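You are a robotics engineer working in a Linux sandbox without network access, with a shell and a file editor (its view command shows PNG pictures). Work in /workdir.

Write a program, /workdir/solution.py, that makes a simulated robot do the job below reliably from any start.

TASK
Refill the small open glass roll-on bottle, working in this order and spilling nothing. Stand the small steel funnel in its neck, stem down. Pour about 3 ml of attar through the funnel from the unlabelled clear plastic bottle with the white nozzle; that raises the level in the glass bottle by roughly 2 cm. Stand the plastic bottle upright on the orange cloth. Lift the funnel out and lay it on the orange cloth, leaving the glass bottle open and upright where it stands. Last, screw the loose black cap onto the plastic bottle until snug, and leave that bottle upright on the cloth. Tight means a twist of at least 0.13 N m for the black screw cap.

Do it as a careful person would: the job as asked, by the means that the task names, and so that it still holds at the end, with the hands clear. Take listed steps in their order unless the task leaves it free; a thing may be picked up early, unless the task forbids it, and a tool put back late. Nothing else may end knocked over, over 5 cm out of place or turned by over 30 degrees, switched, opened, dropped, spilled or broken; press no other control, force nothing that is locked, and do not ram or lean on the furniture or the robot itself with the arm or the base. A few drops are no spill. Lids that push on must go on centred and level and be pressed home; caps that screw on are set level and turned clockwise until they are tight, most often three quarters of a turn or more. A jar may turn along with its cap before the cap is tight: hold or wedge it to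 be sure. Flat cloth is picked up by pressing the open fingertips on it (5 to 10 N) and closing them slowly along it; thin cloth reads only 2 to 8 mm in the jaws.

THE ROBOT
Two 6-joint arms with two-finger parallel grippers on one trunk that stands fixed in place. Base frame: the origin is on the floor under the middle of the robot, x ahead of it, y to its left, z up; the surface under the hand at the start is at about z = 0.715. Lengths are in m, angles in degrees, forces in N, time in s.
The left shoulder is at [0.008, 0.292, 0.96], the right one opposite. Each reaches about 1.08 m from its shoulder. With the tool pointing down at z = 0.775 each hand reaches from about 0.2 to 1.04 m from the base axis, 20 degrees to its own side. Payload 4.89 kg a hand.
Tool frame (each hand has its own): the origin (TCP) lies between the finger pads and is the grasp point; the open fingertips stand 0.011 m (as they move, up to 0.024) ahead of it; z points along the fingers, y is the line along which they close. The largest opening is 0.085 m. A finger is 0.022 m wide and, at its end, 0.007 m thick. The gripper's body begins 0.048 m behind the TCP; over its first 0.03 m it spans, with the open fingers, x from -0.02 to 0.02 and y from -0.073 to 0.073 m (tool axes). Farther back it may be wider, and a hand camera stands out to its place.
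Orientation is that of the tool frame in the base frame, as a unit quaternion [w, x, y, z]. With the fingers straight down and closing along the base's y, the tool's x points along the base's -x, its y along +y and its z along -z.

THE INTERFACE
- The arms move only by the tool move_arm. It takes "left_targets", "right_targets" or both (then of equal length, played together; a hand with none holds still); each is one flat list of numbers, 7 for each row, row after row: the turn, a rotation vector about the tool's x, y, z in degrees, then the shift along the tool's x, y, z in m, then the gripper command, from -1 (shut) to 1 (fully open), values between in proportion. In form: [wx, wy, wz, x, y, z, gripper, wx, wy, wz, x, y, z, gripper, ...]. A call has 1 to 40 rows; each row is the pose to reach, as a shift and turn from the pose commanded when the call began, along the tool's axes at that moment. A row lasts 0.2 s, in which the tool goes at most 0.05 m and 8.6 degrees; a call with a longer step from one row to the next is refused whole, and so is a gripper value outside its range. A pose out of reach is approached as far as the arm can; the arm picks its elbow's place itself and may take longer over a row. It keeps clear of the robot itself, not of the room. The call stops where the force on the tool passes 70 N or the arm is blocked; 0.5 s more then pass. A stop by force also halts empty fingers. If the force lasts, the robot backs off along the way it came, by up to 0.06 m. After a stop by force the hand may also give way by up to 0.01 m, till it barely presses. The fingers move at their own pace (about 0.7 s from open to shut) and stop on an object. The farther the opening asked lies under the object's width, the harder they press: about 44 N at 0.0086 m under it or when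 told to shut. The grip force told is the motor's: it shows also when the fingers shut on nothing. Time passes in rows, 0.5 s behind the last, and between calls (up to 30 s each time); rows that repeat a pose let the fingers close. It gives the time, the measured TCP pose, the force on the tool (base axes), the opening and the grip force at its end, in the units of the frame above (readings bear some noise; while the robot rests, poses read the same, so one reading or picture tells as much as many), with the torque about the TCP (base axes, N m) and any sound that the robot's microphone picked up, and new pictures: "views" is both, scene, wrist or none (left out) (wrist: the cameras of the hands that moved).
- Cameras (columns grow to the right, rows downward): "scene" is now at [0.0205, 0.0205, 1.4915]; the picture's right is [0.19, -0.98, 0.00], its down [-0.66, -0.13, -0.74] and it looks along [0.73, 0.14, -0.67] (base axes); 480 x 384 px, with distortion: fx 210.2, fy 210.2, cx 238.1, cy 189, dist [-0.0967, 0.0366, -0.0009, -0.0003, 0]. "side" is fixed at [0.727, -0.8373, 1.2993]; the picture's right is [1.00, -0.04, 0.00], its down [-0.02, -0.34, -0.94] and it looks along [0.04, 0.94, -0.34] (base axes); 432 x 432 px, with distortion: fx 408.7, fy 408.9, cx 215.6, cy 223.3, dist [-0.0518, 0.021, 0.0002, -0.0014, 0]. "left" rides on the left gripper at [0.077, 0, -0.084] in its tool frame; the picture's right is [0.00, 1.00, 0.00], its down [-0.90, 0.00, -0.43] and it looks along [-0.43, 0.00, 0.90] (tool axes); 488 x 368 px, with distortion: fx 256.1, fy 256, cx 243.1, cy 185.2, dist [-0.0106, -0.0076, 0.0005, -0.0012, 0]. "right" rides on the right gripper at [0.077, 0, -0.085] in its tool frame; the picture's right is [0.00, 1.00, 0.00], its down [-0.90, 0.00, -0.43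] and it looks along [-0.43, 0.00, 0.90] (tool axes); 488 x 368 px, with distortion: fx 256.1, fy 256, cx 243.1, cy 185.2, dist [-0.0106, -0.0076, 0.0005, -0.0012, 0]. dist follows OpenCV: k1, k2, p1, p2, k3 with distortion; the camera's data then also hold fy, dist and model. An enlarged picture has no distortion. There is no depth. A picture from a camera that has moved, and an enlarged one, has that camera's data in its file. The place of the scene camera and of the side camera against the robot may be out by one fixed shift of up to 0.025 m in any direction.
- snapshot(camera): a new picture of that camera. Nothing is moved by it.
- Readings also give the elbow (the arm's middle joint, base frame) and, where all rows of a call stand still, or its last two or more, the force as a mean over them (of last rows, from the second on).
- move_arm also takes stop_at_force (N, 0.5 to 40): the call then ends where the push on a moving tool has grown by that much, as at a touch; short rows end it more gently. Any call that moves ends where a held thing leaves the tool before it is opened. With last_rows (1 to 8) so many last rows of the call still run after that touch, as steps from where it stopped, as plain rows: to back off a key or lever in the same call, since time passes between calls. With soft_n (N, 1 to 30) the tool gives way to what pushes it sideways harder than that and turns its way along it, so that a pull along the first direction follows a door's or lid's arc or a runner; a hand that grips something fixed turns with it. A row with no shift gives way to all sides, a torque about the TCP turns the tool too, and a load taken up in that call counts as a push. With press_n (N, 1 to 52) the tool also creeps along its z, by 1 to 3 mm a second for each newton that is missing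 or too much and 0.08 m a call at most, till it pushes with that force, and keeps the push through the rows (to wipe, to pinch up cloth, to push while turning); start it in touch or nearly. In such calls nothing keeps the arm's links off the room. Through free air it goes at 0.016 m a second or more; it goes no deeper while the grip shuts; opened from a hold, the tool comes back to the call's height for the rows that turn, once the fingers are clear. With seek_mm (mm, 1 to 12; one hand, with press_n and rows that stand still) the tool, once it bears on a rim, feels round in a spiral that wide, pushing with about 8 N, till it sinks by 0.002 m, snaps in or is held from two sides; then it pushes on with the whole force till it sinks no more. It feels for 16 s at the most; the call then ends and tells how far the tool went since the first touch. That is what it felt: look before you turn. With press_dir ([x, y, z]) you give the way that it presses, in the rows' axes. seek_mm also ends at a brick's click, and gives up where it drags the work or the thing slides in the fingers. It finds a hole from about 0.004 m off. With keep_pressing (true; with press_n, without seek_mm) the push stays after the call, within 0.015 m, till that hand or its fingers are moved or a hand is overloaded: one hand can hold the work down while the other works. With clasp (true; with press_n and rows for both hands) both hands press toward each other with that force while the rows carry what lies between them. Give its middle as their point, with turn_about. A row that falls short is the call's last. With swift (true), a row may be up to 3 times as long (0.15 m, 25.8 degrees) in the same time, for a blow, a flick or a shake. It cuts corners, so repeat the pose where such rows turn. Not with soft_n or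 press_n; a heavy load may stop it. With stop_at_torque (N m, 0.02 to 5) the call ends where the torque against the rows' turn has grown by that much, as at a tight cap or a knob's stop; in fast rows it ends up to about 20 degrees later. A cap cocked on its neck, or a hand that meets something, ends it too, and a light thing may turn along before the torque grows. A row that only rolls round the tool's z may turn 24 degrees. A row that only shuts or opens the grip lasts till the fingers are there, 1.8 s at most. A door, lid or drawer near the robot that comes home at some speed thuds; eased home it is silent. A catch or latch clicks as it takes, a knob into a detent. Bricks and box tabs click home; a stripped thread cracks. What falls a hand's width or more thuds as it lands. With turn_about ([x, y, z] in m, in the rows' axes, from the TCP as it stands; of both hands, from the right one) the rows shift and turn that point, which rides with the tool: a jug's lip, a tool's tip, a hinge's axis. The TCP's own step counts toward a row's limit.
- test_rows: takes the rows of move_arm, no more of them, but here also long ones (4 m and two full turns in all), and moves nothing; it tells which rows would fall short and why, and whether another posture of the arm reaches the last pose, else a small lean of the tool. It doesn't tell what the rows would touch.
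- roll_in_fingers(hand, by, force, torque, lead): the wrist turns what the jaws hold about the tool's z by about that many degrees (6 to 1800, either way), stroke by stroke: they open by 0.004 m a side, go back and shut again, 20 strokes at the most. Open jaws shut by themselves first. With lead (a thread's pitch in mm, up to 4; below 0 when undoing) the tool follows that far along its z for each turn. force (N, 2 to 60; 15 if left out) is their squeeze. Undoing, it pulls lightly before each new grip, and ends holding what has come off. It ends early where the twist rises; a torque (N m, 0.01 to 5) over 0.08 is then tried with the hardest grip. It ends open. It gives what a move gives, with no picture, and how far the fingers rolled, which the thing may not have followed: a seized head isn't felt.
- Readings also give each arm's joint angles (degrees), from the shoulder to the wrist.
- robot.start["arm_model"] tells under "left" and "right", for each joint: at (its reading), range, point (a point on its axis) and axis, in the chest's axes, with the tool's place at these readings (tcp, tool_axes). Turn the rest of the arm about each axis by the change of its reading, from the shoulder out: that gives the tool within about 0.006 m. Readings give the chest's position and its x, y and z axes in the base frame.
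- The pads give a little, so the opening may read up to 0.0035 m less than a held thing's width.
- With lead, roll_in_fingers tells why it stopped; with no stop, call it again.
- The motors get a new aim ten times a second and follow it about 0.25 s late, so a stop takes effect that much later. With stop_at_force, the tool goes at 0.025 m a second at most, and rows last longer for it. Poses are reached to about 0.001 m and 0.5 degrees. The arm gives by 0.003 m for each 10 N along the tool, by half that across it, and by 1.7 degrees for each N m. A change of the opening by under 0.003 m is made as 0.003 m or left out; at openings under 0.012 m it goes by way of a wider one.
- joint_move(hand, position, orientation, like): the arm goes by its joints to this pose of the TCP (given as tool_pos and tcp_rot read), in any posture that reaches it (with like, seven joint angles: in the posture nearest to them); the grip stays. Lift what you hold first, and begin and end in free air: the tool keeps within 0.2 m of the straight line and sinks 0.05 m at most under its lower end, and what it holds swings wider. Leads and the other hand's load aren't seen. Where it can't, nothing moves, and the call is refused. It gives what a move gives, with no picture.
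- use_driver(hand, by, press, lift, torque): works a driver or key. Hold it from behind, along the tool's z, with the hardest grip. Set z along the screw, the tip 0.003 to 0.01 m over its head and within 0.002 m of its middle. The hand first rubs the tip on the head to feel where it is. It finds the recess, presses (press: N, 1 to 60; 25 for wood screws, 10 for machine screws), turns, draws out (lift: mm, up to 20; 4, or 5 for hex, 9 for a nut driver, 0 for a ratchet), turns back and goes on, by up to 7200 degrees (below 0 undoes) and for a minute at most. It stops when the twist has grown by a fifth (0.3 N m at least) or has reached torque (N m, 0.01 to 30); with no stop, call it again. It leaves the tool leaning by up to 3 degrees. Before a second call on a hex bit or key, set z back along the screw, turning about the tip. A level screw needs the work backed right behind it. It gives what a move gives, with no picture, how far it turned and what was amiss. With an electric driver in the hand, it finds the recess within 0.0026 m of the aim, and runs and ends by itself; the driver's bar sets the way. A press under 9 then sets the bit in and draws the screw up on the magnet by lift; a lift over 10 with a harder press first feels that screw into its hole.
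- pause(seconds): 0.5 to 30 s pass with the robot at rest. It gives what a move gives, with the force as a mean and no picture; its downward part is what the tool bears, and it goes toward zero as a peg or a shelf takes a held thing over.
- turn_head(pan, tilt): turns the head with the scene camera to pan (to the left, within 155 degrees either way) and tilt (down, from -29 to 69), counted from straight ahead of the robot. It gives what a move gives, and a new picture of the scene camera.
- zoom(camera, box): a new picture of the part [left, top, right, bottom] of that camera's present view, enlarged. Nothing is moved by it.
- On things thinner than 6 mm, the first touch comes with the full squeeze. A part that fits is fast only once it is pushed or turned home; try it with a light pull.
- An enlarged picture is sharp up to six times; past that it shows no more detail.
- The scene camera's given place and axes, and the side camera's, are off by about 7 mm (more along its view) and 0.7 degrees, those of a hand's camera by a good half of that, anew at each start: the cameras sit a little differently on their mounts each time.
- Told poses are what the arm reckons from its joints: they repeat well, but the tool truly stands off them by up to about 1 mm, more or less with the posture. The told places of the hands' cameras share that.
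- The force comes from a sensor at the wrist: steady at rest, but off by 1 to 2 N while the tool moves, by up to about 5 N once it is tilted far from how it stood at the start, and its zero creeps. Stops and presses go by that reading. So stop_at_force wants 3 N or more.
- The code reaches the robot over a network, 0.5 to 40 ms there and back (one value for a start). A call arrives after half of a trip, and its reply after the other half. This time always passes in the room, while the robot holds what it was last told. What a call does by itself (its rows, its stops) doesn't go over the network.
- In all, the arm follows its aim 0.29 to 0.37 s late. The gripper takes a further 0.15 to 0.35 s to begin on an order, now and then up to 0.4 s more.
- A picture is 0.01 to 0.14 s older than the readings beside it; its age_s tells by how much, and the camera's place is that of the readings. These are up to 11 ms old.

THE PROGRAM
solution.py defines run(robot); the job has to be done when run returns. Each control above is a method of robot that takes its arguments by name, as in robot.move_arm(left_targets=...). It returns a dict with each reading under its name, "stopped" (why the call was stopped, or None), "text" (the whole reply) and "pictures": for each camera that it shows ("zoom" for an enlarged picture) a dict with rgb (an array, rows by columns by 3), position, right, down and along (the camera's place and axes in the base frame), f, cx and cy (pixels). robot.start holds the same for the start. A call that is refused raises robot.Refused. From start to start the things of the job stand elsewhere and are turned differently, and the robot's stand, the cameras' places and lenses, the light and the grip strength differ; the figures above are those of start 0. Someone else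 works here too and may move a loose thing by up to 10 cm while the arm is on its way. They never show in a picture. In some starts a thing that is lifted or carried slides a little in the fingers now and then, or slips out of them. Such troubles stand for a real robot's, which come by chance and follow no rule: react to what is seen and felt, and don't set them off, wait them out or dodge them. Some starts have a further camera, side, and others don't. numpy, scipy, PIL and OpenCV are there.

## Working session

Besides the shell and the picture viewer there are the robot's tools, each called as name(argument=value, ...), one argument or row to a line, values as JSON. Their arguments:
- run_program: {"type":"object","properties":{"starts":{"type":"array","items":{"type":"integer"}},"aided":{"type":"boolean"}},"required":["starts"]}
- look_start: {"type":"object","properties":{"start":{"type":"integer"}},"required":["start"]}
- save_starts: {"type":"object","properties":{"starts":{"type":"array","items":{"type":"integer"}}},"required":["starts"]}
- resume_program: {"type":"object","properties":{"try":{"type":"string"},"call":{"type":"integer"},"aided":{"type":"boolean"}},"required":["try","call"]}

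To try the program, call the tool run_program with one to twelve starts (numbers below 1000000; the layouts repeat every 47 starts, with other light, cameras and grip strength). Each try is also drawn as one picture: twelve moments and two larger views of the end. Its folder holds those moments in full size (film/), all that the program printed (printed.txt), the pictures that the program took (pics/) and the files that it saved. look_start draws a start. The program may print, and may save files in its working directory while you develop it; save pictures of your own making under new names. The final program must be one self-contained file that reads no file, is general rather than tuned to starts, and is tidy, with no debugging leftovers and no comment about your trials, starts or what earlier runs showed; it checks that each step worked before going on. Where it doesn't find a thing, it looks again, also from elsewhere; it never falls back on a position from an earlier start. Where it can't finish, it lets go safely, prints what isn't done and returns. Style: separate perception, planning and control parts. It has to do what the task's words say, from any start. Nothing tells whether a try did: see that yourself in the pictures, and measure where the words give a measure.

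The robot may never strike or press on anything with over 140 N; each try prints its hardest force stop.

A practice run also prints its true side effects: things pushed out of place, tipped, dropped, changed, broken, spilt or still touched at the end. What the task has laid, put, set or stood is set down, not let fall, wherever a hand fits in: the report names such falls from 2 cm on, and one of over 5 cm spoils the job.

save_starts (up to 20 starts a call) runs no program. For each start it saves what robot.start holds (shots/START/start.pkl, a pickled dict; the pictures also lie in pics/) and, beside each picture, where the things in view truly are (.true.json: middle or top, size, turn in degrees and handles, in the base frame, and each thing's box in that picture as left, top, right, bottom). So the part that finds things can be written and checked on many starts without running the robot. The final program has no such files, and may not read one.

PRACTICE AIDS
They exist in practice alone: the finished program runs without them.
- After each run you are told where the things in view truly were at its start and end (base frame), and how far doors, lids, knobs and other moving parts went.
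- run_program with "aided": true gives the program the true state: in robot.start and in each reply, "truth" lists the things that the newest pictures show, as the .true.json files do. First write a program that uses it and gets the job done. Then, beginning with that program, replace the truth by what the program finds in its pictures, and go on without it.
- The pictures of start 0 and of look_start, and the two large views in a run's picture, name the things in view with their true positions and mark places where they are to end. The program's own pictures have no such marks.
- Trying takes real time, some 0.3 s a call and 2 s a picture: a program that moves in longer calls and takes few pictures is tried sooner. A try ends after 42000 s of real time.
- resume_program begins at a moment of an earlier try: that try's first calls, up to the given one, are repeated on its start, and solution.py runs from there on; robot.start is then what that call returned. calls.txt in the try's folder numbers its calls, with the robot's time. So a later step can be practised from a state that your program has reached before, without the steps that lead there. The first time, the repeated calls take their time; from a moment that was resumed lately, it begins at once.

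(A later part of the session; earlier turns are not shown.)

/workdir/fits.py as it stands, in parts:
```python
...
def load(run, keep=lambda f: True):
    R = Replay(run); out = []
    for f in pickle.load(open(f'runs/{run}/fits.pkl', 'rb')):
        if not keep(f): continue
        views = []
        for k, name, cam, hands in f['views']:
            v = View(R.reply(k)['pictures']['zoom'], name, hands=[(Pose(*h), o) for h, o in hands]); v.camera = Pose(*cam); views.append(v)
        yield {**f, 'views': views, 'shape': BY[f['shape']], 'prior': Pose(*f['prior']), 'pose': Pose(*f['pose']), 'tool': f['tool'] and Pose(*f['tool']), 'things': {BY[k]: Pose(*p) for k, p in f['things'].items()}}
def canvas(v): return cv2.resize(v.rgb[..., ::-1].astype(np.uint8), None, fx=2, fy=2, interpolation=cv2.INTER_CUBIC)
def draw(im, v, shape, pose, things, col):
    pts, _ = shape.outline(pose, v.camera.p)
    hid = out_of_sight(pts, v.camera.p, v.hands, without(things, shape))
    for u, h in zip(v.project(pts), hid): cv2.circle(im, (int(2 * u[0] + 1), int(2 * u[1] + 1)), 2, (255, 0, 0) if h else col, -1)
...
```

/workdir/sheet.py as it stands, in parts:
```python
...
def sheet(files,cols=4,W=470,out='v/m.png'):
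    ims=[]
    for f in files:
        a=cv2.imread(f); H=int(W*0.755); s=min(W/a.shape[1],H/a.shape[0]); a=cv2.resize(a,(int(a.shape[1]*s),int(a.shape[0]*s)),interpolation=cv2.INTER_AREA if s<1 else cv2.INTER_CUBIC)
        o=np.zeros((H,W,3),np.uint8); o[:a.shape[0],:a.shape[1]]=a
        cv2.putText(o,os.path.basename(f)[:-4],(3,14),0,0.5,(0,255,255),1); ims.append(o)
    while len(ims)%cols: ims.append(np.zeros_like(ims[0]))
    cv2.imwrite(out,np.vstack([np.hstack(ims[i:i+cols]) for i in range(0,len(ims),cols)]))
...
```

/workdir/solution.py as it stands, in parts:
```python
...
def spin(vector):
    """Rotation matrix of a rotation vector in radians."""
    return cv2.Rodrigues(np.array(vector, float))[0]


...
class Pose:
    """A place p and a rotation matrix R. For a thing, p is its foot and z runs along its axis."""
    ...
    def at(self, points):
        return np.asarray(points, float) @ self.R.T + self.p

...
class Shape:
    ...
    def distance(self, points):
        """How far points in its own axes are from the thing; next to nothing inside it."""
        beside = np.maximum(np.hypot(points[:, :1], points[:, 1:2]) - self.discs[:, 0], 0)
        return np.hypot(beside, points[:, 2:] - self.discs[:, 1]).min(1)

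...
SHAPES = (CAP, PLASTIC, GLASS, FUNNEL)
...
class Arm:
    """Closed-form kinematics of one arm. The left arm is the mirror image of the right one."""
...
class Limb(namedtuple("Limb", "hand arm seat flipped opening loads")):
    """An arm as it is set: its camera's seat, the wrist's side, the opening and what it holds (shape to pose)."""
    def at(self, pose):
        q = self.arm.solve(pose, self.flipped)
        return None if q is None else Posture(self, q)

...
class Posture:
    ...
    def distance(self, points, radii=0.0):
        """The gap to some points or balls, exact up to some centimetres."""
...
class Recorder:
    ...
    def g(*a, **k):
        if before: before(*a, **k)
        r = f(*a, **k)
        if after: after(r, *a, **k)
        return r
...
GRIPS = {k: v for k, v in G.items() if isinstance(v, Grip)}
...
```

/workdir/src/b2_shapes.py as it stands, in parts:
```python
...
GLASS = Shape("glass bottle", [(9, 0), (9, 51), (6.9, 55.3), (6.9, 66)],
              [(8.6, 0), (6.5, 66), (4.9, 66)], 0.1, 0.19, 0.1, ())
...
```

run_program(
  starts=[1909,1958,2007,2056,2104,2152,2200,2250,2300,2348,2396,2412],
)

```text
start 1909: the program ran to its end; ended at 634 s after 362 calls; force stops 0; side effects: none; picture: runs/030_start1909/film.png
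truly, at the start (base frame, m): small steel funnel middle [0.823, -0.075, 0.864], turned -90.0 degrees; roll-on bottle middle [0.872, 0.015, 0.878], turned -42.0 degrees; cloth-covered stand middle [0.921, 0.013, 0.78], turned -90.0 degrees; plain plastic bottle middle [0.954, 0.09, 0.891], turned 143.0 degrees; orange cloth top [0.925, 0.005, 0.845], turned -90.0 degrees
truly, at the end (base frame, m): small steel funnel middle [0.962, 0.108, 0.857], turned 38.0 degrees; roll-on bottle middle [0.872, 0.015, 0.878], turned -43.0 degrees; cloth-covered stand middle [0.921, 0.013, 0.78], turned -90.0 degrees; plain plastic bottle middle [0.856, -0.073, 0.891], turned 168.0 degrees; orange cloth top [0.925, 0.005, 0.845], turned -90.0 degrees; atomiser button middle [0.84, -0.39, 0.813], slid to -0.0 (shut 0.0, open 0.006); black screw cap middle [0.856, -0.073, 0.939], turned -75.0 degrees; white nozzle middle [0.856, -0.073, 0.937], turned 168.0 degrees; oil pump middle [0.976, -0.515, 0.904], slid to -0.0 (shut 0.0, open 0.013); small glass beaker middle [0.64, -0.38, 0.744], turned -90.0 degrees; rose water atomiser middle [0.84, -0.39, 0.758], turned -90.0 degrees; sponge middle [0.66, -0.495, 0.728]; tester card middle [0.63, -0.24, 0.715], turned -95.0 degrees
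truly, parts that move: syringe plunger slides from 0 (shut) to 58 (open) mm: -0 at the start, -0 to -0 on the way, -0 at the end; atomiser button slides from 0 (shut) to 6 (open) mm: -0 at the start, -0 to -0 on the way, -0 at the end; oil pump slides from 0 (shut) to 13 (open) mm: -0 at the start, -0 to -0 on the way, -0 at the end
362 | calls | 103 | pics | 634s | cpu 75

start 1958: the program ran to its end; ended at 641 s after 358 calls; force stops 0; side effects: none; picture: runs/030_start1958/film.png
truly, at the start (base frame, m): small steel funnel middle [0.933, -0.062, 0.865], turned -25.0 degrees; roll-on bottle middle [0.797, 0.14, 0.878], turned -118.0 degrees; cloth-covered stand middle [0.871, 0.063, 0.78], turned -90.0 degrees; plain plastic bottle middle [0.908, 0.163, 0.891], turned -1.0 degrees; orange cloth top [0.875, 0.055, 0.845], turned -90.0 degrees
truly, at the end (base frame, m): small steel funnel middle [0.883, -0.031, 0.857], turned -147.0 degrees; roll-on bottle middle [0.797, 0.14, 0.878], turned -118.0 degrees; cloth-covered stand middle [0.871, 0.063, 0.78], turned -90.0 degrees; plain plastic bottle middle [0.813, 0.023, 0.891], turned 56.0 degrees; orange cloth top [0.875, 0.055, 0.845], turned -90.0 degrees; atomiser button middle [0.79, -0.34, 0.813], slid to -0.0 (shut 0.0, open 0.006); oil pump middle [0.926, -0.465, 0.904], slid to -0.0 (shut 0.0, open 0.013); rose water atomiser middle [0.79, -0.34, 0.758], turned -90.0 degrees; small glass beaker middle [0.59, -0.33, 0.744], turned -90.0 degrees; black screw cap middle [0.77, 0.43, 0.808], turned -87.0 degrees; sponge middle [0.61, -0.445, 0.728]; glass stirring rod middle [0.94, -0.355, 0.775], turned -90.0 degrees; pump bottle middle [0.94, -0.465, 0.797], turned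 -90.0 degrees; black screw cap middle [0.813, 0.023, 0.939], turned -38.0 degrees; white nozzle middle [0.813, 0.023, 0.937], turned 56.0 degrees
truly, parts that move: atomiser button slides from 0 (shut) to 6 (open) mm: -0 at the start, -0 to -0 on the way, -0 at the end; syringe plunger slides from 0 (shut) to 58 (open) mm: -0 at the start, -0 to -0 on the way, -0 at the end; oil pump slides from 0 (shut) to 13 (open) mm: -0 at the start, -0 to -0 on the way, -0 at the end
358 | calls | 103 | pics | 641s | cpu 77

start 2007: the program ran to its end; ended at 697 s after 402 calls; force stops 0; side effects: none; picture: runs/030_start2007/film.png
truly, at the start (base frame, m): small steel funnel middle [0.995, -0.079, 0.865], turned -155.0 degrees; roll-on bottle middle [0.849, -0.042, 0.878], turned -109.0 degrees; cloth-covered stand middle [0.921, 0.013, 0.78], turned -90.0 degrees; plain plastic bottle middle [0.876, 0.118, 0.891], turned -98.0 degrees; orange cloth top [0.925, 0.005, 0.845], turned -90.0 degrees
truly, at the end (base frame, m): small steel funnel middle [0.959, -0.097, 0.857], turned 95.0 degrees; roll-on bottle middle [0.849, -0.042, 0.878], turned -109.0 degrees; cloth-covered stand middle [0.921, 0.013, 0.78], turned -90.0 degrees; plain plastic bottle middle [0.862, 0.108, 0.891], turned -98.0 degrees; orange cloth top [0.925, 0.005, 0.845], turned -90.0 degrees; black screw cap middle [0.82, 0.38, 0.808], turned -87.0 degrees; black screw cap middle [0.862, 0.108, 0.939], turned 176.0 degrees; white nozzle middle [0.862, 0.108, 0.937], turned -98.0 degrees; black screw cap middle [0.85, 0.47, 0.808], turned -88.0 degrees; black screw cap middle [0.82, 0.56, 0.808], turned -90.0 degrees; attar stock bottle middle [0.82, 0.38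, 0.761], turned -87.0 degrees; gold cap middle [0.65, 0.402, 0.73], turned -90.0 degrees; gold cap middle [0.625, 0.41, 0.73], turned -90.0 degrees; gold cap middle [0.64, 0.431, 0.73], turned -90.0 degrees; roller plug middle [0.637, 0.323, 0.725], turned 81.0 degrees; gold cap middle [0.6, 0.402, 0.73], turned -90.0 degrees
truly, parts that move: syringe plunger slides from 0 (shut) to 58 (open) mm: -0 at the start, -0 to -0 on the way, -0 at the end; atomiser button slides from 0 (shut) to 6 (open) mm: -0 at the start, -0 to -0 on the way, -0 at the end; oil pump slides from 0 (shut) to 13 (open) mm: -0 at the start, -0 to -0 on the way, -0 at the end
402 | calls | 102 | pics | 697s | cpu 86

start 2056: the program ran to its end; ended at 705 s after 387 calls; force stops 0; side effects: none; picture: runs/030_start2056/film.png
truly, at the start (base frame, m): small steel funnel middle [1.011, 0.065, 0.865], turned -61.0 degrees; roll-on bottle middle [0.836, 0.012, 0.878], turned -88.0 degrees; cloth-covered stand middle [0.921, 0.063, 0.78], turned -90.0 degrees; plain plastic bottle middle [0.88, 0.173, 0.891], turned -128.0 degrees; orange cloth top [0.925, 0.055, 0.845], turned -90.0 degrees; tester card middle [0.63, -0.19, 0.715], turned -95.0 degrees; small glass beaker middle [0.64, -0.33, 0.744], turned -90.0 degrees; tester card middle [0.62, -0.09, 0.715], turned -86.0 degrees
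truly, at the end (base frame, m): small steel funnel middle [0.913, -0.028, 0.857], turned 61.0 degrees; roll-on bottle middle [0.836, 0.012, 0.878], turned -88.0 degrees; cloth-covered stand middle [0.921, 0.063, 0.78], turned -90.0 degrees; plain plastic bottle middle [0.864, 0.177, 0.891], turned -120.0 degrees; orange cloth top [0.925, 0.055, 0.845], turned -90.0 degrees; atomiser button middle [0.84, -0.34, 0.813], slid to -0.0 (shut 0.0, open 0.006); oil pump middle [0.976, -0.465, 0.904], slid to -0.0 (shut 0.0, open 0.013); small glass beaker middle [0.64, -0.33, 0.744], turned -90.0 degrees; rose water atomiser middle [0.84, -0.34, 0.758], turned -90.0 degrees; sponge middle [0.66, -0.445, 0.728]; black screw cap middle [0.864, 0.177, 0.939], turned -36.0 degrees; white nozzle middle [0.864, 0.177, 0.937], turned -120.0 degrees
truly, parts that move: syringe plunger slides from 0 (shut) to 58 (open) mm: -0 at the start, -0 to -0 on the way, -0 at the end; atomiser button slides from 0 (shut) to 6 (open) mm: -0 at the start, -0 to -0 on the way, -0 at the end; oil pump slides from 0 (shut) to 13 (open) mm: -0 at the start, -0 to -0 on the way, -0 at the end
Trouble: joint_move was refused: it found no way there; nothing moved.
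387 | calls | 117 | pics | 705s | cpu 86

start 2104: the program ran to its end; ended at 694 s after 406 calls; force stops 0; side effects: none; picture: runs/030_start2104/film.png
truly, at the start (base frame, m): small steel funnel middle [1.009, 0.011, 0.865], turned 136.0 degrees; roll-on bottle middle [0.841, -0.012, 0.878], turned 145.0 degrees; cloth-covered stand middle [0.921, 0.013, 0.78], turned -90.0 degrees; plain plastic bottle middle [0.961, 0.107, 0.891], turned 168.0 degrees; orange cloth top [0.925, 0.005, 0.845], turned -90.0 degrees
truly, at the end (base frame, m): small steel funnel middle [0.9, -0.064, 0.857], turned -1.0 degrees; roll-on bottle middle [0.841, -0.012, 0.878], turned 145.0 degrees; cloth-covered stand middle [0.921, 0.013, 0.78], turned -90.0 degrees; plain plastic bottle middle [0.864, 0.123, 0.891], turned -161.0 degrees; orange cloth top [0.925, 0.005, 0.845], turned -90.0 degrees; black screw cap middle [0.82, 0.38, 0.808], turned -87.0 degrees; black screw cap middle [0.864, 0.123, 0.939], turned 179.0 degrees; white nozzle middle [0.864, 0.123, 0.937], turned -161.0 degrees; black screw cap middle [0.85, 0.47, 0.808], turned -88.0 degrees; black screw cap middle [0.82, 0.56, 0.808], turned -90.0 degrees; attar stock bottle middle [0.82, 0.38, 0.761], turned -87.0 degrees; gold cap middle [0.65, 0.402, 0.73], turned -90.0 degrees; gold cap middle [0.625, 0.41, 0.73], turned -90.0 degrees; gold cap middle [0.64, 0.431, 0.73], turned -90.0 degrees; roller plug middle [0.637, 0.323, 0.725], turned 81.0 degrees; gold cap middle [0.6, 0.402, 0.73], turned -90.0 degrees
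truly, parts that move: syringe plunger slides from 0 (shut) to 58 (open) mm: -0 at the start, -0 to -0 on the way, -0 at the end; atomiser button slides from 0 (shut) to 6 (open) mm: -0 at the start, -0 to -0 on the way, -0 at the end; oil pump slides from 0 (shut) to 13 (open) mm: -0 at the start, -0 to -0 on the way, -0 at the end
406 | calls | 104 | pics | 694s | cpu 75

start 2152: the program ran to its end; ended at 700 s after 402 calls; force stops 0; side effects: none; picture: runs/030_start2152/film.png
truly, at the start (base frame, m): small steel funnel middle [0.889, -0.153, 0.865], turned -100.0 degrees; roll-on bottle middle [0.834, -0.084, 0.878], turned -68.0 degrees; cloth-covered stand middle [0.871, -0.037, 0.78], turned -90.0 degrees; plain plastic bottle middle [0.909, 0.038, 0.891], turned 168.0 degrees; orange cloth top [0.875, -0.045, 0.845], turned -90.0 degrees
truly, at the end (base frame, m): small steel funnel middle [0.926, 0.027, 0.857], turned 106.0 degrees; roll-on bottle middle [0.834, -0.084, 0.878], turned -67.0 degrees; cloth-covered stand middle [0.871, -0.037, 0.78], turned -90.0 degrees; plain plastic bottle middle [0.814, 0.071, 0.891], turned -154.0 degrees; orange cloth top [0.875, -0.045, 0.845], turned -90.0 degrees; black screw cap middle [0.77, 0.33, 0.808], turned -87.0 degrees; black screw cap middle [0.8, 0.42, 0.808], turned -88.0 degrees; black screw cap middle [0.814, 0.071, 0.939], turned -174.0 degrees; black screw cap middle [0.77, 0.51, 0.808], turned -90.0 degrees; white nozzle middle [0.814, 0.071, 0.937], turned -154.0 degrees; attar stock bottle middle [0.77, 0.33, 0.761], turned -87.0 degrees; attar stock bottle middle [0.8, 0.42, 0.761], turned -88.0 degrees; gold cap middle [0.6, 0.352, 0.73], turned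 -90.0 degrees; white screw cap middle [0.77, 0.645, 0.833], turned -75.0 degrees; gold cap middle [0.59, 0.381, 0.73], turned -90.0 degrees; attar stock bottle middle [0.77, 0.51, 0.761], turned -90.0 degrees
truly, parts that move: atomiser button slides from 0 (shut) to 6 (open) mm: -0 at the start, -0 to -0 on the way, -0 at the end; syringe plunger slides from 0 (shut) to 58 (open) mm: -0 at the start, -0 to -0 on the way, -0 at the end; oil pump slides from 0 (shut) to 13 (open) mm: -0 at the start, -0 to -0 on the way, -0 at the end
402 | calls | 118 | pics | 700s | cpu 78

start 2200: the program ran to its end; ended at 825 s after 418 calls; force stops 0; side effects: vial tipped; vial was pushed out of place; something was spilt; picture: runs/030_start2200/film.png
truly, at the start (base frame, m): small steel funnel middle [1.01, -0.101, 0.865], turned -95.0 degrees; roll-on bottle middle [0.846, -0.011, 0.878], turned 157.0 degrees; cloth-covered stand middle [0.921, -0.037, 0.78], turned -90.0 degrees; plain plastic bottle middle [0.954, 0.124, 0.89], turned -69.0 degrees; orange cloth top [0.925, -0.045, 0.845], turned -90.0 degrees; tester card middle [0.62, -0.19, 0.715], turned -86.0 degrees; tester card middle [0.63, -0.29, 0.715], turned -95.0 degrees; small glass beaker middle [0.64, -0.43, 0.744], turned -90.0 degrees
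truly, at the end (base frame, m): small steel funnel middle [0.979, 0.024, 0.857], turned 122.0 degrees; roll-on bottle middle [0.822, 0.034, 0.854], turned -148.0 degrees; cloth-covered stand middle [0.921, -0.037, 0.78], turned -90.0 degrees; plain plastic bottle middle [0.855, -0.146, 0.891], turned -84.0 degrees; orange cloth top [0.925, -0.045, 0.845], turned -90.0 degrees; white nozzle middle [0.855, -0.146, 0.937], turned -84.0 degrees; gold cap middle [0.6, 0.352, 0.73], turned -90.0 degrees
truly, parts that move: syringe plunger slides from 0 (shut) to 58 (open) mm: -0 at the start, -0 to -0 on the way, -0 at the end; atomiser button slides from 0 (shut) to 6 (open) mm: -0 at the start, -0 to -0 on the way, -0 at the end; oil pump slides from 0 (shut) to 13 (open) mm: -0 at the start, -0 to -0 on the way, -0 at the end
Trouble: the glass bottle is not where it was.
Trouble: not found: glass bottle.
Trouble: not found: glass bottle.
Trouble: not found: glass bottle.
Trouble: not found: glass bottle.
Trouble: not found: glass bottle.
Trouble: not found: glass bottle.
Trouble: not found: glass bottle.
Not done, or not seen to be done: leaving the glass bottle upright; screwing the cap on
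418 | calls | 230 | pics | 825s | cpu 186

start 2250: the program ran to its end; ended at 643 s after 348 calls; force stops 0; side effects: none; picture: runs/030_start2250/film.png
truly, at the start (base frame, m): small steel funnel middle [1.025, -0.09, 0.865], turned -119.0 degrees; roll-on bottle middle [0.839, 0.064, 0.878], turned -129.0 degrees; cloth-covered stand middle [0.921, 0.013, 0.78], turned -90.0 degrees; plain plastic bottle middle [0.875, 0.172, 0.891], turned -173.0 degrees; orange cloth top [0.925, 0.005, 0.845], turned -90.0 degrees
truly, at the end (base frame, m): small steel funnel middle [0.958, 0.104, 0.857], turned 32.0 degrees; roll-on bottle middle [0.839, 0.064, 0.878], turned -129.0 degrees; cloth-covered stand middle [0.921, 0.013, 0.78], turned -90.0 degrees; plain plastic bottle middle [0.846, -0.07, 0.891], turned 175.0 degrees; orange cloth top [0.925, 0.005, 0.845], turned -90.0 degrees; black screw cap middle [0.82, 0.38, 0.808], turned -87.0 degrees; black screw cap middle [0.85, 0.47, 0.808], turned -88.0 degrees; black screw cap middle [0.82, 0.56, 0.808], turned -90.0 degrees; attar stock bottle middle [0.82, 0.38, 0.761], turned -87.0 degrees; gold cap middle [0.65, 0.402, 0.73], turned -90.0 degrees; gold cap middle [0.625, 0.41, 0.73], turned -90.0 degrees; gold cap middle [0.64, 0.431, 0.73], turned -90.0 degrees; roller plug middle [0.637, 0.323, 0.725], turned 81.0 degrees; gold cap middle [0.6, 0.402, 0.73], turned -90.0 degrees; roller plug middle [0.646, 0.299, 0.725], turned 14.0 degrees; gold cap middle [0.61, 0.431, 0.73], turned -90.0 degrees
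truly, parts that move: syringe plunger slides from 0 (shut) to 58 (open) mm: -0 at the start, -0 to -0 on the way, -0 at the end; atomiser button slides from 0 (shut) to 6 (open) mm: -0 at the start, -0 to -0 on the way, -0 at the end; oil pump slides from 0 (shut) to 13 (open) mm: -0 at the start, -0 to -0 on the way, -0 at the end
348 | calls | 101 | pics | 643s | cpu 75

start 2300: the program ran to its end; ended at 664 s after 365 calls; force stops 0; side effects: none; picture: runs/030_start2300/film.png
truly, at the start (base frame, m): small steel funnel middle [0.946, -0.147, 0.865], turned 86.0 degrees; roll-on bottle middle [0.895, -0.001, 0.878], turned 61.0 degrees; cloth-covered stand middle [0.921, 0.013, 0.78], turned -90.0 degrees; plain plastic bottle middle [0.922, 0.12, 0.891], turned 44.0 degrees; orange cloth top [0.925, 0.005, 0.845], turned -90.0 degrees
truly, at the end (base frame, m): small steel funnel middle [0.959, 0.114, 0.857], turned -141.0 degrees; roll-on bottle middle [0.895, -0.001, 0.878], turned 61.0 degrees; cloth-covered stand middle [0.921, 0.013, 0.78], turned -90.0 degrees; plain plastic bottle middle [0.855, -0.086, 0.891], turned 73.0 degrees; orange cloth top [0.925, 0.005, 0.845], turned -90.0 degrees; atomiser button middle [0.84, -0.39, 0.813], slid to -0.0 (shut 0.0, open 0.006); black screw cap middle [0.855, -0.086, 0.939], turned -132.0 degrees; white nozzle middle [0.855, -0.086, 0.937], turned 73.0 degrees; oil pump middle [0.976, -0.515, 0.904], slid to -0.0 (shut 0.0, open 0.013); small glass beaker middle [0.64, -0.38, 0.744], turned -90.0 degrees; rose water atomiser middle [0.84, -0.39, 0.758], turned -90.0 degrees; sponge middle [0.66, -0.495, 0.728]; tester card middle [0.63, -0.24, 0.715], turned -95.0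 degrees
truly, parts that move: syringe plunger slides from 0 (shut) to 58 (open) mm: -0 at the start, -0 to -0 on the way, -0 at the end; atomiser button slides from 0 (shut) to 6 (open) mm: -0 at the start, -0 to -0 on the way, -0 at the end; oil pump slides from 0 (shut) to 13 (open) mm: -0 at the start, -0 to -0 on the way, -0 at the end
365 | calls | 103 | pics | 664s | cpu 75

start 2348: the program ran to its end; ended at 666 s after 307 calls; force stops 0; side effects: none; picture: runs/030_start2348/film.png
truly, at the start (base frame, m): small steel funnel middle [1.01, -0.057, 0.865], turned -173.0 degrees; roll-on bottle middle [0.873, -0.04, 0.878], turned 62.0 degrees; cloth-covered stand middle [0.921, 0.063, 0.78], turned -90.0 degrees; plain plastic bottle middle [0.947, 0.148, 0.891], turned -162.0 degrees; orange cloth top [0.925, 0.055, 0.845], turned -90.0 degrees
truly, at the end (base frame, m): small steel funnel middle [0.873, -0.04, 0.914], turned -169.0 degrees; roll-on bottle middle [0.873, -0.04, 0.878], turned 62.0 degrees; cloth-covered stand middle [0.921, 0.063, 0.78], turned -90.0 degrees; plain plastic bottle middle [0.867, 0.039, 0.891], turned -176.0 degrees; orange cloth top [0.925, 0.055, 0.845], turned -90.0 degrees; black screw cap middle [0.82, 0.43, 0.808], turned -87.0 degrees; black screw cap middle [0.85, 0.52, 0.808], turned -88.0 degrees; attar stock bottle middle [0.82, 0.43, 0.761], turned -87.0 degrees; white nozzle middle [0.867, 0.039, 0.937], turned -176.0 degrees; roller plug middle [0.646, 0.349, 0.725], turned 14.0 degrees; roller plug middle [0.637, 0.373, 0.725], turned 81.0 degrees; gold cap middle [0.65, 0.452, 0.73], turned -90.0 degrees; black screw cap middle [0.893, 0.106, 0.858], turned -90.0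 degrees; roller plug middle [0.614, 0.372, 0.725], turned 40.0 degrees; roller plug middle [0.605, 0.35, 0.725], turned 107.0 degrees; gold cap middle [0.625, 0.46, 0.73], turned -90.0 degrees
truly, parts that move: syringe plunger slides from 0 (shut) to 58 (open) mm: -0 at the start, -0 to -0 on the way, -0 at the end; atomiser button slides from 0 (shut) to 6 (open) mm: -0 at the start, -0 to -0 on the way, -0 at the end; oil pump slides from 0 (shut) to 13 (open) mm: -0 at the start, -0 to -0 on the way, -0 at the end
Trouble: the level in the glass bottle cannot be read.
Trouble: the level in the glass bottle cannot be read.
Trouble: the level in the glass bottle cannot be read.
Trouble: the level in the glass bottle cannot be read.
Trouble: the level in the glass bottle cannot be read.
Trouble: the level in the glass bottle cannot be read.
Trouble: the level in the glass bottle cannot be read.
Trouble: the level in the glass bottle cannot be read.
Not done, or not seen to be done: pouring the attar through the funnel; laying the funnel on the cloth; screwing the cap on
307 | calls | 164 | pics | 666s | cpu 85

start 2396: the program ran to its end; ended at 657 s after 373 calls; force stops 0; side effects: none; picture: runs/030_start2396/film.png
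truly, at the start (base frame, m): small steel funnel middle [0.952, -0.045, 0.865], turned -49.0 degrees; roll-on bottle middle [0.834, 0.054, 0.878], turned 86.0 degrees; cloth-covered stand middle [0.871, 0.063, 0.78], turned -90.0 degrees; plain plastic bottle middle [0.882, 0.178, 0.891], turned 16.0 degrees; orange cloth top [0.875, 0.055, 0.845], turned -90.0 degrees; white nozzle middle [0.882, 0.178, 0.937], turned 16.0 degrees
truly, at the end (base frame, m): small steel funnel middle [0.922, -0.045, 0.857], turned 153.0 degrees; roll-on bottle middle [0.834, 0.054, 0.878], turned 87.0 degrees; cloth-covered stand middle [0.871, 0.063, 0.78], turned -90.0 degrees; plain plastic bottle middle [0.799, -0.037, 0.891], turned 31.0 degrees; orange cloth top [0.875, 0.055, 0.845], turned -90.0 degrees; atomiser button middle [0.79, -0.34, 0.813], slid to -0.0 (shut 0.0, open 0.006); oil pump middle [0.926, -0.465, 0.904], slid to -0.0 (shut 0.0, open 0.013); black screw cap middle [0.799, -0.037, 0.939], turned -124.0 degrees; white nozzle middle [0.799, -0.037, 0.937], turned 31.0 degrees; rose water atomiser middle [0.79, -0.34, 0.758], turned -90.0 degrees; small glass beaker middle [0.59, -0.33, 0.744], turned -90.0 degrees; sponge middle [0.61, -0.445, 0.728]; black screw cap middle [0.77, 0.43, 0.808], turned -87.0 degrees; glass stirring rod middle [0.94, -0.355, 0.775], turned -90.0 degrees; pump bottle middle [0.94, -0.465, 0.797], turned -90.0 degrees
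truly, parts that move: atomiser button slides from 0 (shut) to 6 (open) mm: -0 at the start, -0 to -0 on the way, -0 at the end; syringe plunger slides from 0 (shut) to 58 (open) mm: -0 at the start, -0 to -0 on the way, -0 at the end; oil pump slides from 0 (shut) to 13 (open) mm: -0 at the start, -0 to -0 on the way, -0 at the end
373 | calls | 112 | pics | 657s | cpu 84

start 2412: the program ran to its end; ended at 718 s after 411 calls; force stops 0; side effects: none; picture: runs/030_start2412/film.png
truly, at the start (base frame, m): small steel funnel middle [0.924, 0.019, 0.865], turned -52.0 degrees; roll-on bottle middle [0.98, 0.125, 0.878], turned -80.0 degrees; cloth-covered stand middle [0.971, 0.063, 0.78], turned -90.0 degrees; plain plastic bottle middle [1.005, 0.21, 0.891], turned -35.0 degrees; orange cloth top [0.975, 0.055, 0.845], turned -90.0 degrees
truly, at the end (base frame, m): small steel funnel middle [0.96, 0.164, 0.857], turned 54.0 degrees; roll-on bottle middle [0.98, 0.125, 0.878], turned -80.0 degrees; cloth-covered stand middle [0.971, 0.063, 0.78], turned -90.0 degrees; plain plastic bottle middle [0.919, -0.013, 0.891], turned -30.0 degrees; orange cloth top [0.975, 0.055, 0.845], turned -90.0 degrees; atomiser button middle [0.89, -0.34, 0.813], slid to -0.0 (shut 0.0, open 0.006); small glass beaker middle [0.69, -0.33, 0.744], turned -90.0 degrees; oil pump middle [1.026, -0.465, 0.904], slid to -0.0 (shut 0.0, open 0.013); sponge middle [0.71, -0.445, 0.728]; rose water atomiser middle [0.89, -0.34, 0.758], turned -90.0 degrees
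truly, parts that move: syringe plunger slides from 0 (shut) to 58 (open) mm: -0 at the start, -0 to -0 on the way, -0 at the end; atomiser button slides from 0 (shut) to 6 (open) mm: -0 at the start, -0 to -0 on the way, -0 at the end; oil pump slides from 0 (shut) to 13 (open) mm: -0 at the start, -0 to -0 on the way, -0 at the end
411 | calls | 105 | pics | 718s | cpu 78
```

```bash
cd /workdir; ./lg.sh 030 | cut -c1-200 | awk '!/not found|cannot be read/ || n++<2' | head -50
```

```text
== 030_start1909 L29 rise 20.6 maxstep 5.8 twist 5 0.04/0.02 0.24/0.22 cap 79.9 | fun:raz13p46m32 pla:lFaz-29p80Rm12 fun:laz-14p44m24 cap:laz-89p25m20 pla:rFaz42p87Rm9
== 030_start1958 L31 rise 19.0 maxstep 5.0 twist 5 0.02/-0.10 0.25/0.24 cap 81.0 | fun:raz15p45m32 pla:lFaz-60p79Rm13 fun:raz31p47m27 cap:laz-59p5m21 pla:rFaz24p87Rm10
== 030_start2007 L33 rise 20.0 maxstep 7.2 twist 10 0.05/-0.02 0.22/0.23 cap 80.4 | fun:raz14p45m32 pla:lFaz-14p80Rm17 fun:raz15p44m27 cap:raz89p34m13 pla:lFaz-37p88Rm12
== 030_start2056 L35 rise 18.4 maxstep 3.6 twist 5 0.04/0.11 0.22/0.25 cap 80.0 | fun:laz0p45m32 pla:lFaz-15p80Rm16 fun:raz14p44m27 cap:laz-29p5m18 pla:rFaz22p87Rm10 pla:rFaz22p88Rm10
    148 268s  held plastic bottle l 0.38 (882.2,103.1,955.2) t90.2 chg (1.6,-0.2,-4.1) 0.2
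    185 358s  held funnel r 0.42 (929.2,-27.7,873.9) t62.5 chg (-2.8,-0.6,1.3) 6.0
    213 421s TROUBLE joint_move was refused: it found no way there; nothing moved
== 030_start2104 L36 rise 19.2 maxstep 4.8 twist 10 0.01/0.01 0.24/0.30 cap 79.9 | fun:raz29p44m30 pla:lFaz-44p80Rm14 fun:raz14p44m28 cap:raz74p34m17 pla:lFaz-48p88Rm11
    174 335s  held funnel r 0.39 (908.3,-51.1,871.1) t67.7 chg (-3.1,1.4,2.8) 0.4
== 030_start2152 L37 rise 19.4 maxstep 4.6 twist 6 0.02/0.04 0.22/0.19 cap 79.9 | fun:raz44p46m31 pla:lFaz-59p80Rm14 fun:raz14p45m26 cap:raz59p15m26 pla:lFaz-36p88Rm12
== 030_start2200 L38 rise 18.6 maxstep 4.4 twist 0 cap -1.0 | fun:raz14p44m32 pla:lFaz-15p80Rm16 fun:raz14p33m26 cap:raz29p15m25
    217 412s  rest glass bottle r 0.06 (859.9,-12.6,844.1) t0.1
    217 412s TROUBLE the glass bottle is not where it was
    234 439s  rest glass bottle rrr 0.04 (852.2,-17.7,844.7) t0.1
    249 469s TROUBLE not found: glass bottle
    277 527s TROUBLE not found: glass bottle
== 030_start2250 L41 rise 19.0 maxstep 5.8 twist 5 0.01/-0.08 0.27/0.39 cap 79.8 | fun:raz14p45m32 pla:lFaz-15p79Rm16 fun:laz-15p45m24 cap:raz0p15m16 pla:lFaz-24p87Rm10
    142 255s  held plastic bottle l 0.41 (885.8,154.4,959.8) t93.0 chg (1.7,0.3,-4.5) 0.8
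== 030_start2300 L44 rise 20.0 maxstep 5.6 twist 6 0.06/0.04 0.27/0.17 cap 80.1 | fun:raz14p45m32 pla:lFaz-44p80Rm14 fun:laz-13p44m24 cap:laz-44p25m19 pla:rFaz29p88Rm9
== 030_start2348 L45 rise 6.2 maxstep 12.0 twist 0 cap  | fun:raz15p45m32 pla:lFaz-15p80Rm13
== 030_start2396 L46 rise 18.2 maxstep 4.8 twist 5 0.02/0.02 0.26/0.28 cap 80.0 | fun:laz-14p45m32 pla:lFaz-30p80Rm16 fun:raz28p46m25 cap:laz-59p15m22 pla:rFaz24p87Rm10
== 030_start2412 L15 rise 19.8 maxstep 5.2 twist 10 -0.00/-0.01 0.24/0.23 cap 80.1 | fun:laz-16p45m32 pla:lFaz-15p81Rm15 fun:laz-12p33m3 cap:laz29p25m18 pla:rFaz54p88Rm8
    58 119s  rest glass bottle r 0.16 (980.9,125.2,845.7) t0.0
```

```bash
cd /workdir; grep -v "level\|tip" runs/030_start2200/log.txt | awk '/STEP stand_bottle/{p=1} p{print} /TROUBLE/{exit}' | cut -c1-150
```

```text
184 319s STEP stand_bottle cpu 39
184 319s put lF az-30 p80 r180 m50 (848.8,-142.2,892.1)
187 335s  held plastic bottle l 0.43 (855.9,-146.0,869.7) t0.4 chg (-0.5,0.3,-0.3) 0.3
189 339s stopped stopped in row 12 (left hand): the force on the tool changed by as muc
189 339s  feel True (849.1,-142.0,892.8) [ 2.5 -2.8  1. ]
192 343s  rest plastic bottle l 0.51 (856.3,-145.8,845.1) t0.0
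192 343s STEP lay_funnel cpu 44
193 356s grasp funnel r az14 p33 r0 m26
196 365s  rest glass bottle r 0.45 (845.9,-12.2,844.4) t0.1
196 365s  rest funnel r 0.56 (846.2,-12.2,893.1) t0.9
196 365s  rest plastic bottle r 0.37 (855.1,-147.8,844.6) t0.1
197 365s  rest funnel r 0.59 (845.9,-12.0,893.0) t1.6
199 368s  rest funnel r 0.55 (846.1,-11.8,893.0) t1.7
201 370s  rest funnel r 0.48 (846.2,-11.9,893.2) t1.5
203 374s  closed 0.0392 25.7 [-0.6  0.2  0.2]
205 376s  held funnel r 0.41 (846.3,-12.6,918.8) t1.2 chg (0.3,-1.0,-0.5) 0.4
205 376s put r az39 p33 r180 m36 (958.9,8.2,872.1)
208 389s  held funnel r 0.43 (991.0,33.5,872.9) t67.8 chg (-1.7,2.5,-0.4) 0.2
210 393s stopped stopped in row 11 (right hand): the force on the tool changed by as mu
210 393s  feel True (958.7,11.1,873.1) [-0.4  0.1  0.7]
213 397s  rest funnel r 0.41 (991.9,35.2,848.2) t67.3
213 397s STEP screw_cap cpu 54
213 397s grasp cap r az29 p15 r0 m25
217 412s  rest cap r 0.51 (892.5,5.3,844.5) t0.0
217 412s  rest glass bottle r 0.06 (859.9,-12.6,844.1) t0.1
217 412s TROUBLE the glass bottle is not where it was
```

```bash
cd /workdir; ls runs/030_start2200/film; ls runs/030_start2200/pics | awk -F_ '$1>=203 && $1<=218' | grep png | tr '\n' ' '; cat sheet.py | head -20; sed -n 203,218p runs/030_start2200/calls.txt | cut -c1-120
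```

```text
00_0s.png
01_27s.png
02_80s.png
03_118s.png
04_151s.png
05_191s.png
06_252s.png
07_313s.png
08_397s.png
09_513s.png
10_682s.png
11_825s.png
205_zoom.png 206_zoom.png 212_zoom.png 213_zoom.png 218_zoom.png import sys,cv2,glob,numpy as np,os
def sheet(files,cols=4,W=470,out='v/m.png'):
    ims=[]
    for f in files:
        a=cv2.imread(f); H=int(W*0.755); s=min(W/a.shape[1],H/a.shape[0]); a=cv2.resize(a,(int(a.shape[1]*s),int(a.shape[0]*s)),interpolation=cv2.INTER_AREA if s<1 else cv2.INTER_CUBIC)
        o=np.zeros((H,W,3),np.uint8); o[:a.shape[0],:a.shape[1]]=a
        cv2.putText(o,os.path.basename(f)[:-4],(3,14),0,0.5,(0,255,255),1); ims.append(o)
    while len(ims)%cols: ims.append(np.zeros_like(ims[0]))
    cv2.imwrite(out,np.vstack([np.hstack(ims[i:i+cols]) for i in range(0,len(ims),cols)]))
if __name__=='__main__':
    sheet(sys.argv[3:],int(sys.argv[1]),int(sys.argv[2]))
203 373.7 s move_arm
204 376.1 s move_arm
205 376.2 s zoom
206 385.9 s move_arm
207 388.6 s move_arm
208 388.6 s zoom
209 390.5 s move_arm
210 393.3 s move_arm
211 395.1 s move_arm
212 397.2 s move_arm
213 397.2 s zoom
214 400.3 s move_arm
215 408.6 s move_arm
216 411.5 s move_arm
217 411.5 s zoom
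218 413.6 s move_arm
```

```bash
cd /workdir; ls runs/030_start2200/pics | grep png | sed -n '70,86p' | tr '\n' ' '; R=runs/030_start2200; python sheet.py 3 400 $R/pics/205_zoom.png $R/pics/206_zoom.png $R/pics/212_zoom.png $R/pics/213_zoom.png $R/film/07_313s.png $R/film/08_397s.png
python - <<'E'
import pickle,numpy as np
s,c=pickle.load(open('runs/030_start2200/rec.pkl','rb'))
for k in range(202,218):
    n,kw,r=c[k]
    if n=='move_arm':
        h='left' if 'left_targets' in kw else 'right'; print(k+1,h,len(kw[h+'_targets'])//7,r[h+'_tool_pos'],r[h+'_wrist_force'],r[h+'_joint angles'],[l for l in r['text'].split('\n') if 'ound' in l])
E
```

```text
168_zoom.png 174_zoom.png 176_zoom.png 177_zoom.png 183_zoom.png 185_zoom.png 186_zoom.png 192_zoom.png 193_zoom.png 198_zoom.png 199_zoom.png 205_zoom.png 206_zoom.png 212_zoom.png 213_zoom.png 218_zoom.png 223_zoom.png 203 right 4 [0.841, -0.0131, 0.9415] [-0.6, 0.2, 0.2] [19.5, 45.4, 0.0, 70.4, 149.2, 92.6, 3.5] []
204 right 7 [0.8414, -0.0127, 0.9669] [-0.5, 0.0, -0.6] [19.5, 43.9, 0.0, 69.0, 146.4, 92.7, 3.5] []
206 right 35 [0.9526, 0.0081, 0.9326] [-0.8, -0.3, -0.3] [14.8, 63.2, 0.0, 36.6, 130.6, 77.5, 147.0] []
207 right 10 [0.9588, 0.0086, 0.8969] [-0.7, -0.1, -0.3] [14.5, 66.1, 0.0, 36.1, 132.8, 76.5, 158.3] []
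209 right 5 [0.959, 0.0113, 0.8786] [-0.5, 0.0, -0.2] [14.6, 67.3, 0.0, 36.5, 134.4, 76.6, 158.4] []
210 right 22 [0.9587, 0.0111, 0.8731] [-0.4, 0.1, 0.7] [14.6, 67.6, 0.0, 36.8, 135.0, 76.6, 158.4] []
211 right 4 [0.9587, 0.0112, 0.8732] [-0.7, 0.4, -0.1] [14.6, 67.6, 0.0, 36.8, 135.0, 76.6, 158.4] []
212 right 7 [0.9383, -0.0061, 0.938] [-0.8, 0.0, -0.4] [13.8, 59.1, 0.0, 44.0, 133.5, 76.2, 157.7] []
214 right 4 [0.9383, -0.0059, 0.9379] [-0.6, -0.2, -0.7] [13.8, 59.1, 0.0, 44.0, 133.5, 76.2, 157.7] []
215 right 37 [0.8879, -0.0025, 1.0066] [-0.4, -0.3, -0.7] [17.2, 57.1, 0.0, 30.5, 104.5, 85.3, 9.4] []
216 right 11 [0.8794, -0.0018, 1.0099] [-0.4, 0.2, -0.5] [17.8, 57.7, 0.0, 27.7, 100.1, 86.7, -11.8] []
218 left 4 [0.702, 0.3606, 1.1394] [1.7, -3.1, 0.3] [-19.3, 4.4, 0.0, 100.9, 3.1, -56.2, -6.9] []
```

View /workdir/v/m.png

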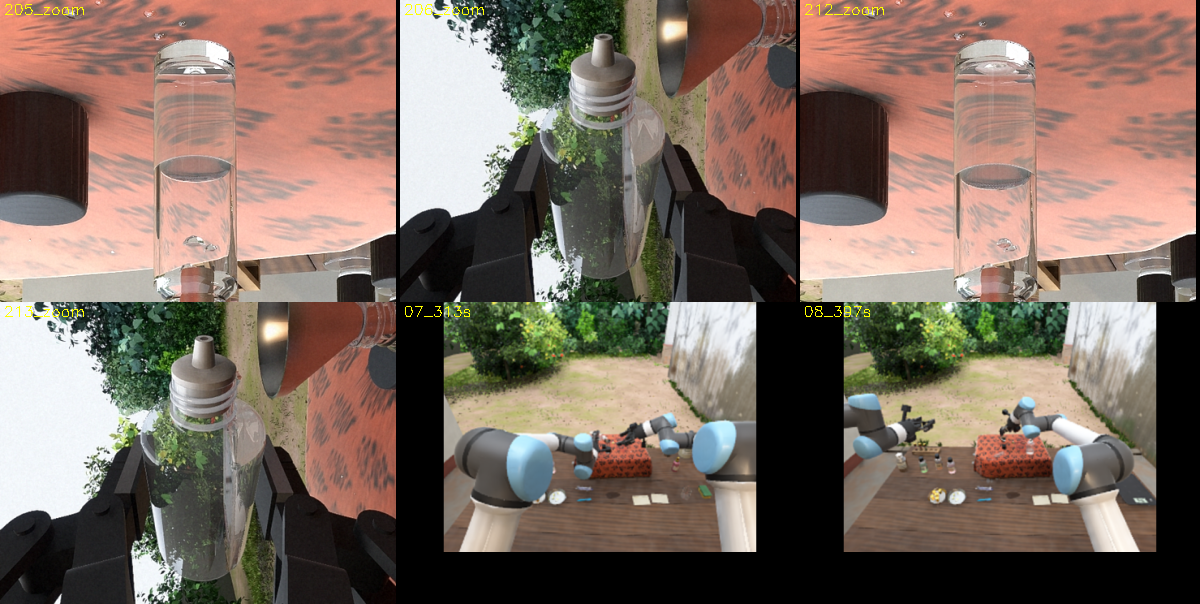

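```bash
cd /workdir; cat show.py | head -30; python show.py 030_start2200 3 400 205 208 213 217
```

```text
"""python show.py RUN cols width call... : draw fitted outlines on the views used by the fits at these log call numbers."""
from fits import *
from sheet import sheet
want = [int(a) for a in sys.argv[4:]]; ims = {}
for f in load(sys.argv[1], lambda f: f['n'] in want):
    for k, v in enumerate(f['views']):
        im = ims.setdefault((f['n'], k), canvas(v))
        if f['kind'] == 'level':
            for h, c in ((f['score'][0], (0, 255, 0)),):
                u = v.project(f['pose'].along(h)) * 2; cv2.line(im, (int(u[0]) - 250, int(u[1])), (int(u[0]) - 150, int(u[1])), c, 2)
        else: draw(im, v, f['shape'], f['pose'], f['things'], (0, 255, 0) if f['kind'] == 'rest' else (0, 255, 255))
fs = []
for (n, k), im in sorted(ims.items()): fs.append(f'v/{n}_{k}.png'); cv2.imwrite(fs[-1], im)
sheet(fs, int(sys.argv[2]), int(sys.argv[3]))
```

View /workdir/v/m.png

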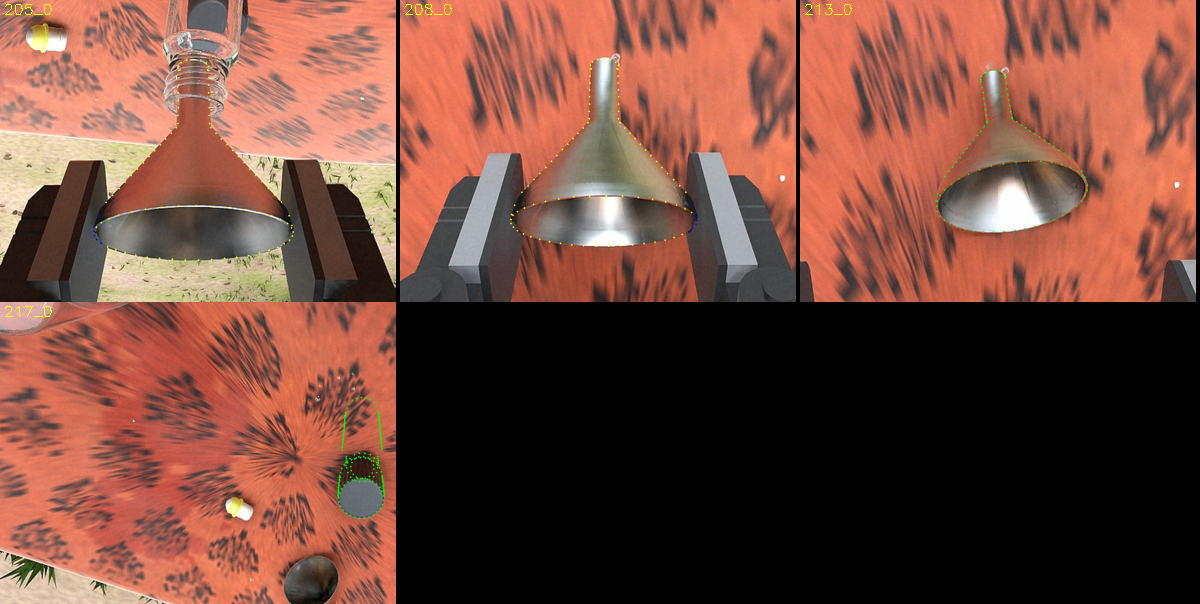

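```bash
cd /workdir; cat > gap.py <<'E'
"""python gap.py RUN a b : least gap of commanded rows to each thing"""
import pickle,sys,numpy as np
import solution as S
from solution import *
run=sys.argv[1]; s,c=pickle.load(open(f'runs/{run}/rec.pkl','rb')); ST=pickle.load(open(f'runs/{run}/states.pkl','rb'))
by={x.name:x for x in SHAPES}
for k in range(int(sys.argv[2])-1,int(sys.argv[3])):
    n,kw,r=c[k]
    if n!='move_arm': continue
    h='left' if 'left_targets' in kw else 'right'; st=ST[k]; aim=Pose(*st['aims'][h]); rows=np.reshape(kw[h+'_targets'],(-1,7))
    loads={GRIPS[g].shape:Pose(*p) for hh,(g,p) in st['holds'].items() if hh==h}
    limb=Limb(h,Arm(s,h),None,r[h+'_joint angles'][5]<0,round(r[h+'_opening'],3),loads)
    poses=[aim]+[aim*Pose(v[3:6],spin(np.radians(v[:3]))) for v in rows]
    for name,p in st['planner'][2].items():
        pts=Pose(*p).at(by[name].surface); g=[]
        for q in poses:
            P=limb.at(q); g.append(1000*P.distance(pts) if P else -99)
        if min(g)<30: print(k+1,h,name,' '.join('%.0f'%v for v in g))
    if len(sys.argv)>4: print(k+1,[ (1000*q.p).round().astype(int).tolist() for q in poses[::2]])
E
python gap.py 030_start2200 206 216; python gap.py 030_start2200 206 206 v | tail -1
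```

```text
206 right glass bottle 9 29 39 39 38 37 37 36 35 34 33 34 35 37 40 39 37 36 36 37 39 38 37 36 35 34 34 34 35 36 39 42 46 50 53 53
209 right cap 36 32 29 26 23 23
210 right cap 23 23 22 22 22 21 21 20 20 19 19 18 18 17 16 15 15 14 13 13 12 11 11
210 right glass bottle 34 34 34 33 32 32 31 31 30 29 29 28 28 27 27 26 26 25 25 24 24 23 23
211 right cap 20 20 20 20 20
212 right cap 20 25 30 32 35 41 49 49
212 right funnel 9 9 15 23 33 43 54 54
206 [[842, -13, 967], [842, -13, 997], [844, -13, 996], [847, -12, 995], [852, -10, 993], [859, -8, 990], [866, -6, 986], [875, -4, 982], [884, -2, 978], [894, 0, 973], [903, 2, 967], [912, 3, 962], [921, 5, 956], [929, 6, 951], [936, 7, 945], [943, 7, 941], [948, 8, 936], [952, 8, 933]]
```

```bash
cd /workdir; cat > s2.py <<'E'
from fits import *
from sheet import sheet
fs=[]
for f in load(sys.argv[1], lambda f: f['n'] in [int(a) for a in sys.argv[2:]] and f['shape']=='funnel' or 0):
    v=f['views'][0]; im=canvas(v); draw(im,v,GLASS,f['things'][GLASS],{},(0,255,0)); fs.append(f'v/s{f["n"]}.png'); cv2.imwrite(fs[-1],im)
sheet(fs,2,640)
E
sed -n 1,25p fits.py | cut -c1-220; python s2.py 030_start2200 201 205
```

```text
"""Recorded fits of a run, with their views."""
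import pickle, sys, cv2, numpy as np
from replay import Replay
exec(''.join(open(f).read() for f in sorted(__import__('glob').glob('/workdir/src/*.py'))))
BY = {s.name: s for s in SHAPES}
TRUE_NAMES = {GLASS: 'roll-on bottle', FUNNEL: 'small steel funnel', PLASTIC: 'plain plastic bottle', CAP: 'black screw cap'}
def load(run, keep=lambda f: True):
    R = Replay(run); out = []
    for f in pickle.load(open(f'runs/{run}/fits.pkl', 'rb')):
        if not keep(f): continue
        views = []
        for k, name, cam, hands in f['views']:
            v = View(R.reply(k)['pictures']['zoom'], name, hands=[(Pose(*h), o) for h, o in hands]); v.camera = Pose(*cam); views.append(v)
        yield {**f, 'views': views, 'shape': BY[f['shape']], 'prior': Pose(*f['prior']), 'pose': Pose(*f['pose']), 'tool': f['tool'] and Pose(*f['tool']), 'things': {BY[k]: Pose(*p) for k, p in f['things'].items()}}
def canvas(v): return cv2.resize(v.rgb[..., ::-1].astype(np.uint8), None, fx=2, fy=2, interpolation=cv2.INTER_CUBIC)
def draw(im, v, shape, pose, things, col):
    pts, _ = shape.outline(pose, v.camera.p)
    hid = out_of_sight(pts, v.camera.p, v.hands, without(things, shape))
    for u, h in zip(v.project(pts), hid): cv2.circle(im, (int(2 * u[0] + 1), int(2 * u[1] + 1)), 2, (255, 0, 0) if h else col, -1)
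def mm(v): return '(' + ','.join('%.1f' % (1000 * x) for x in v) + ')'
```

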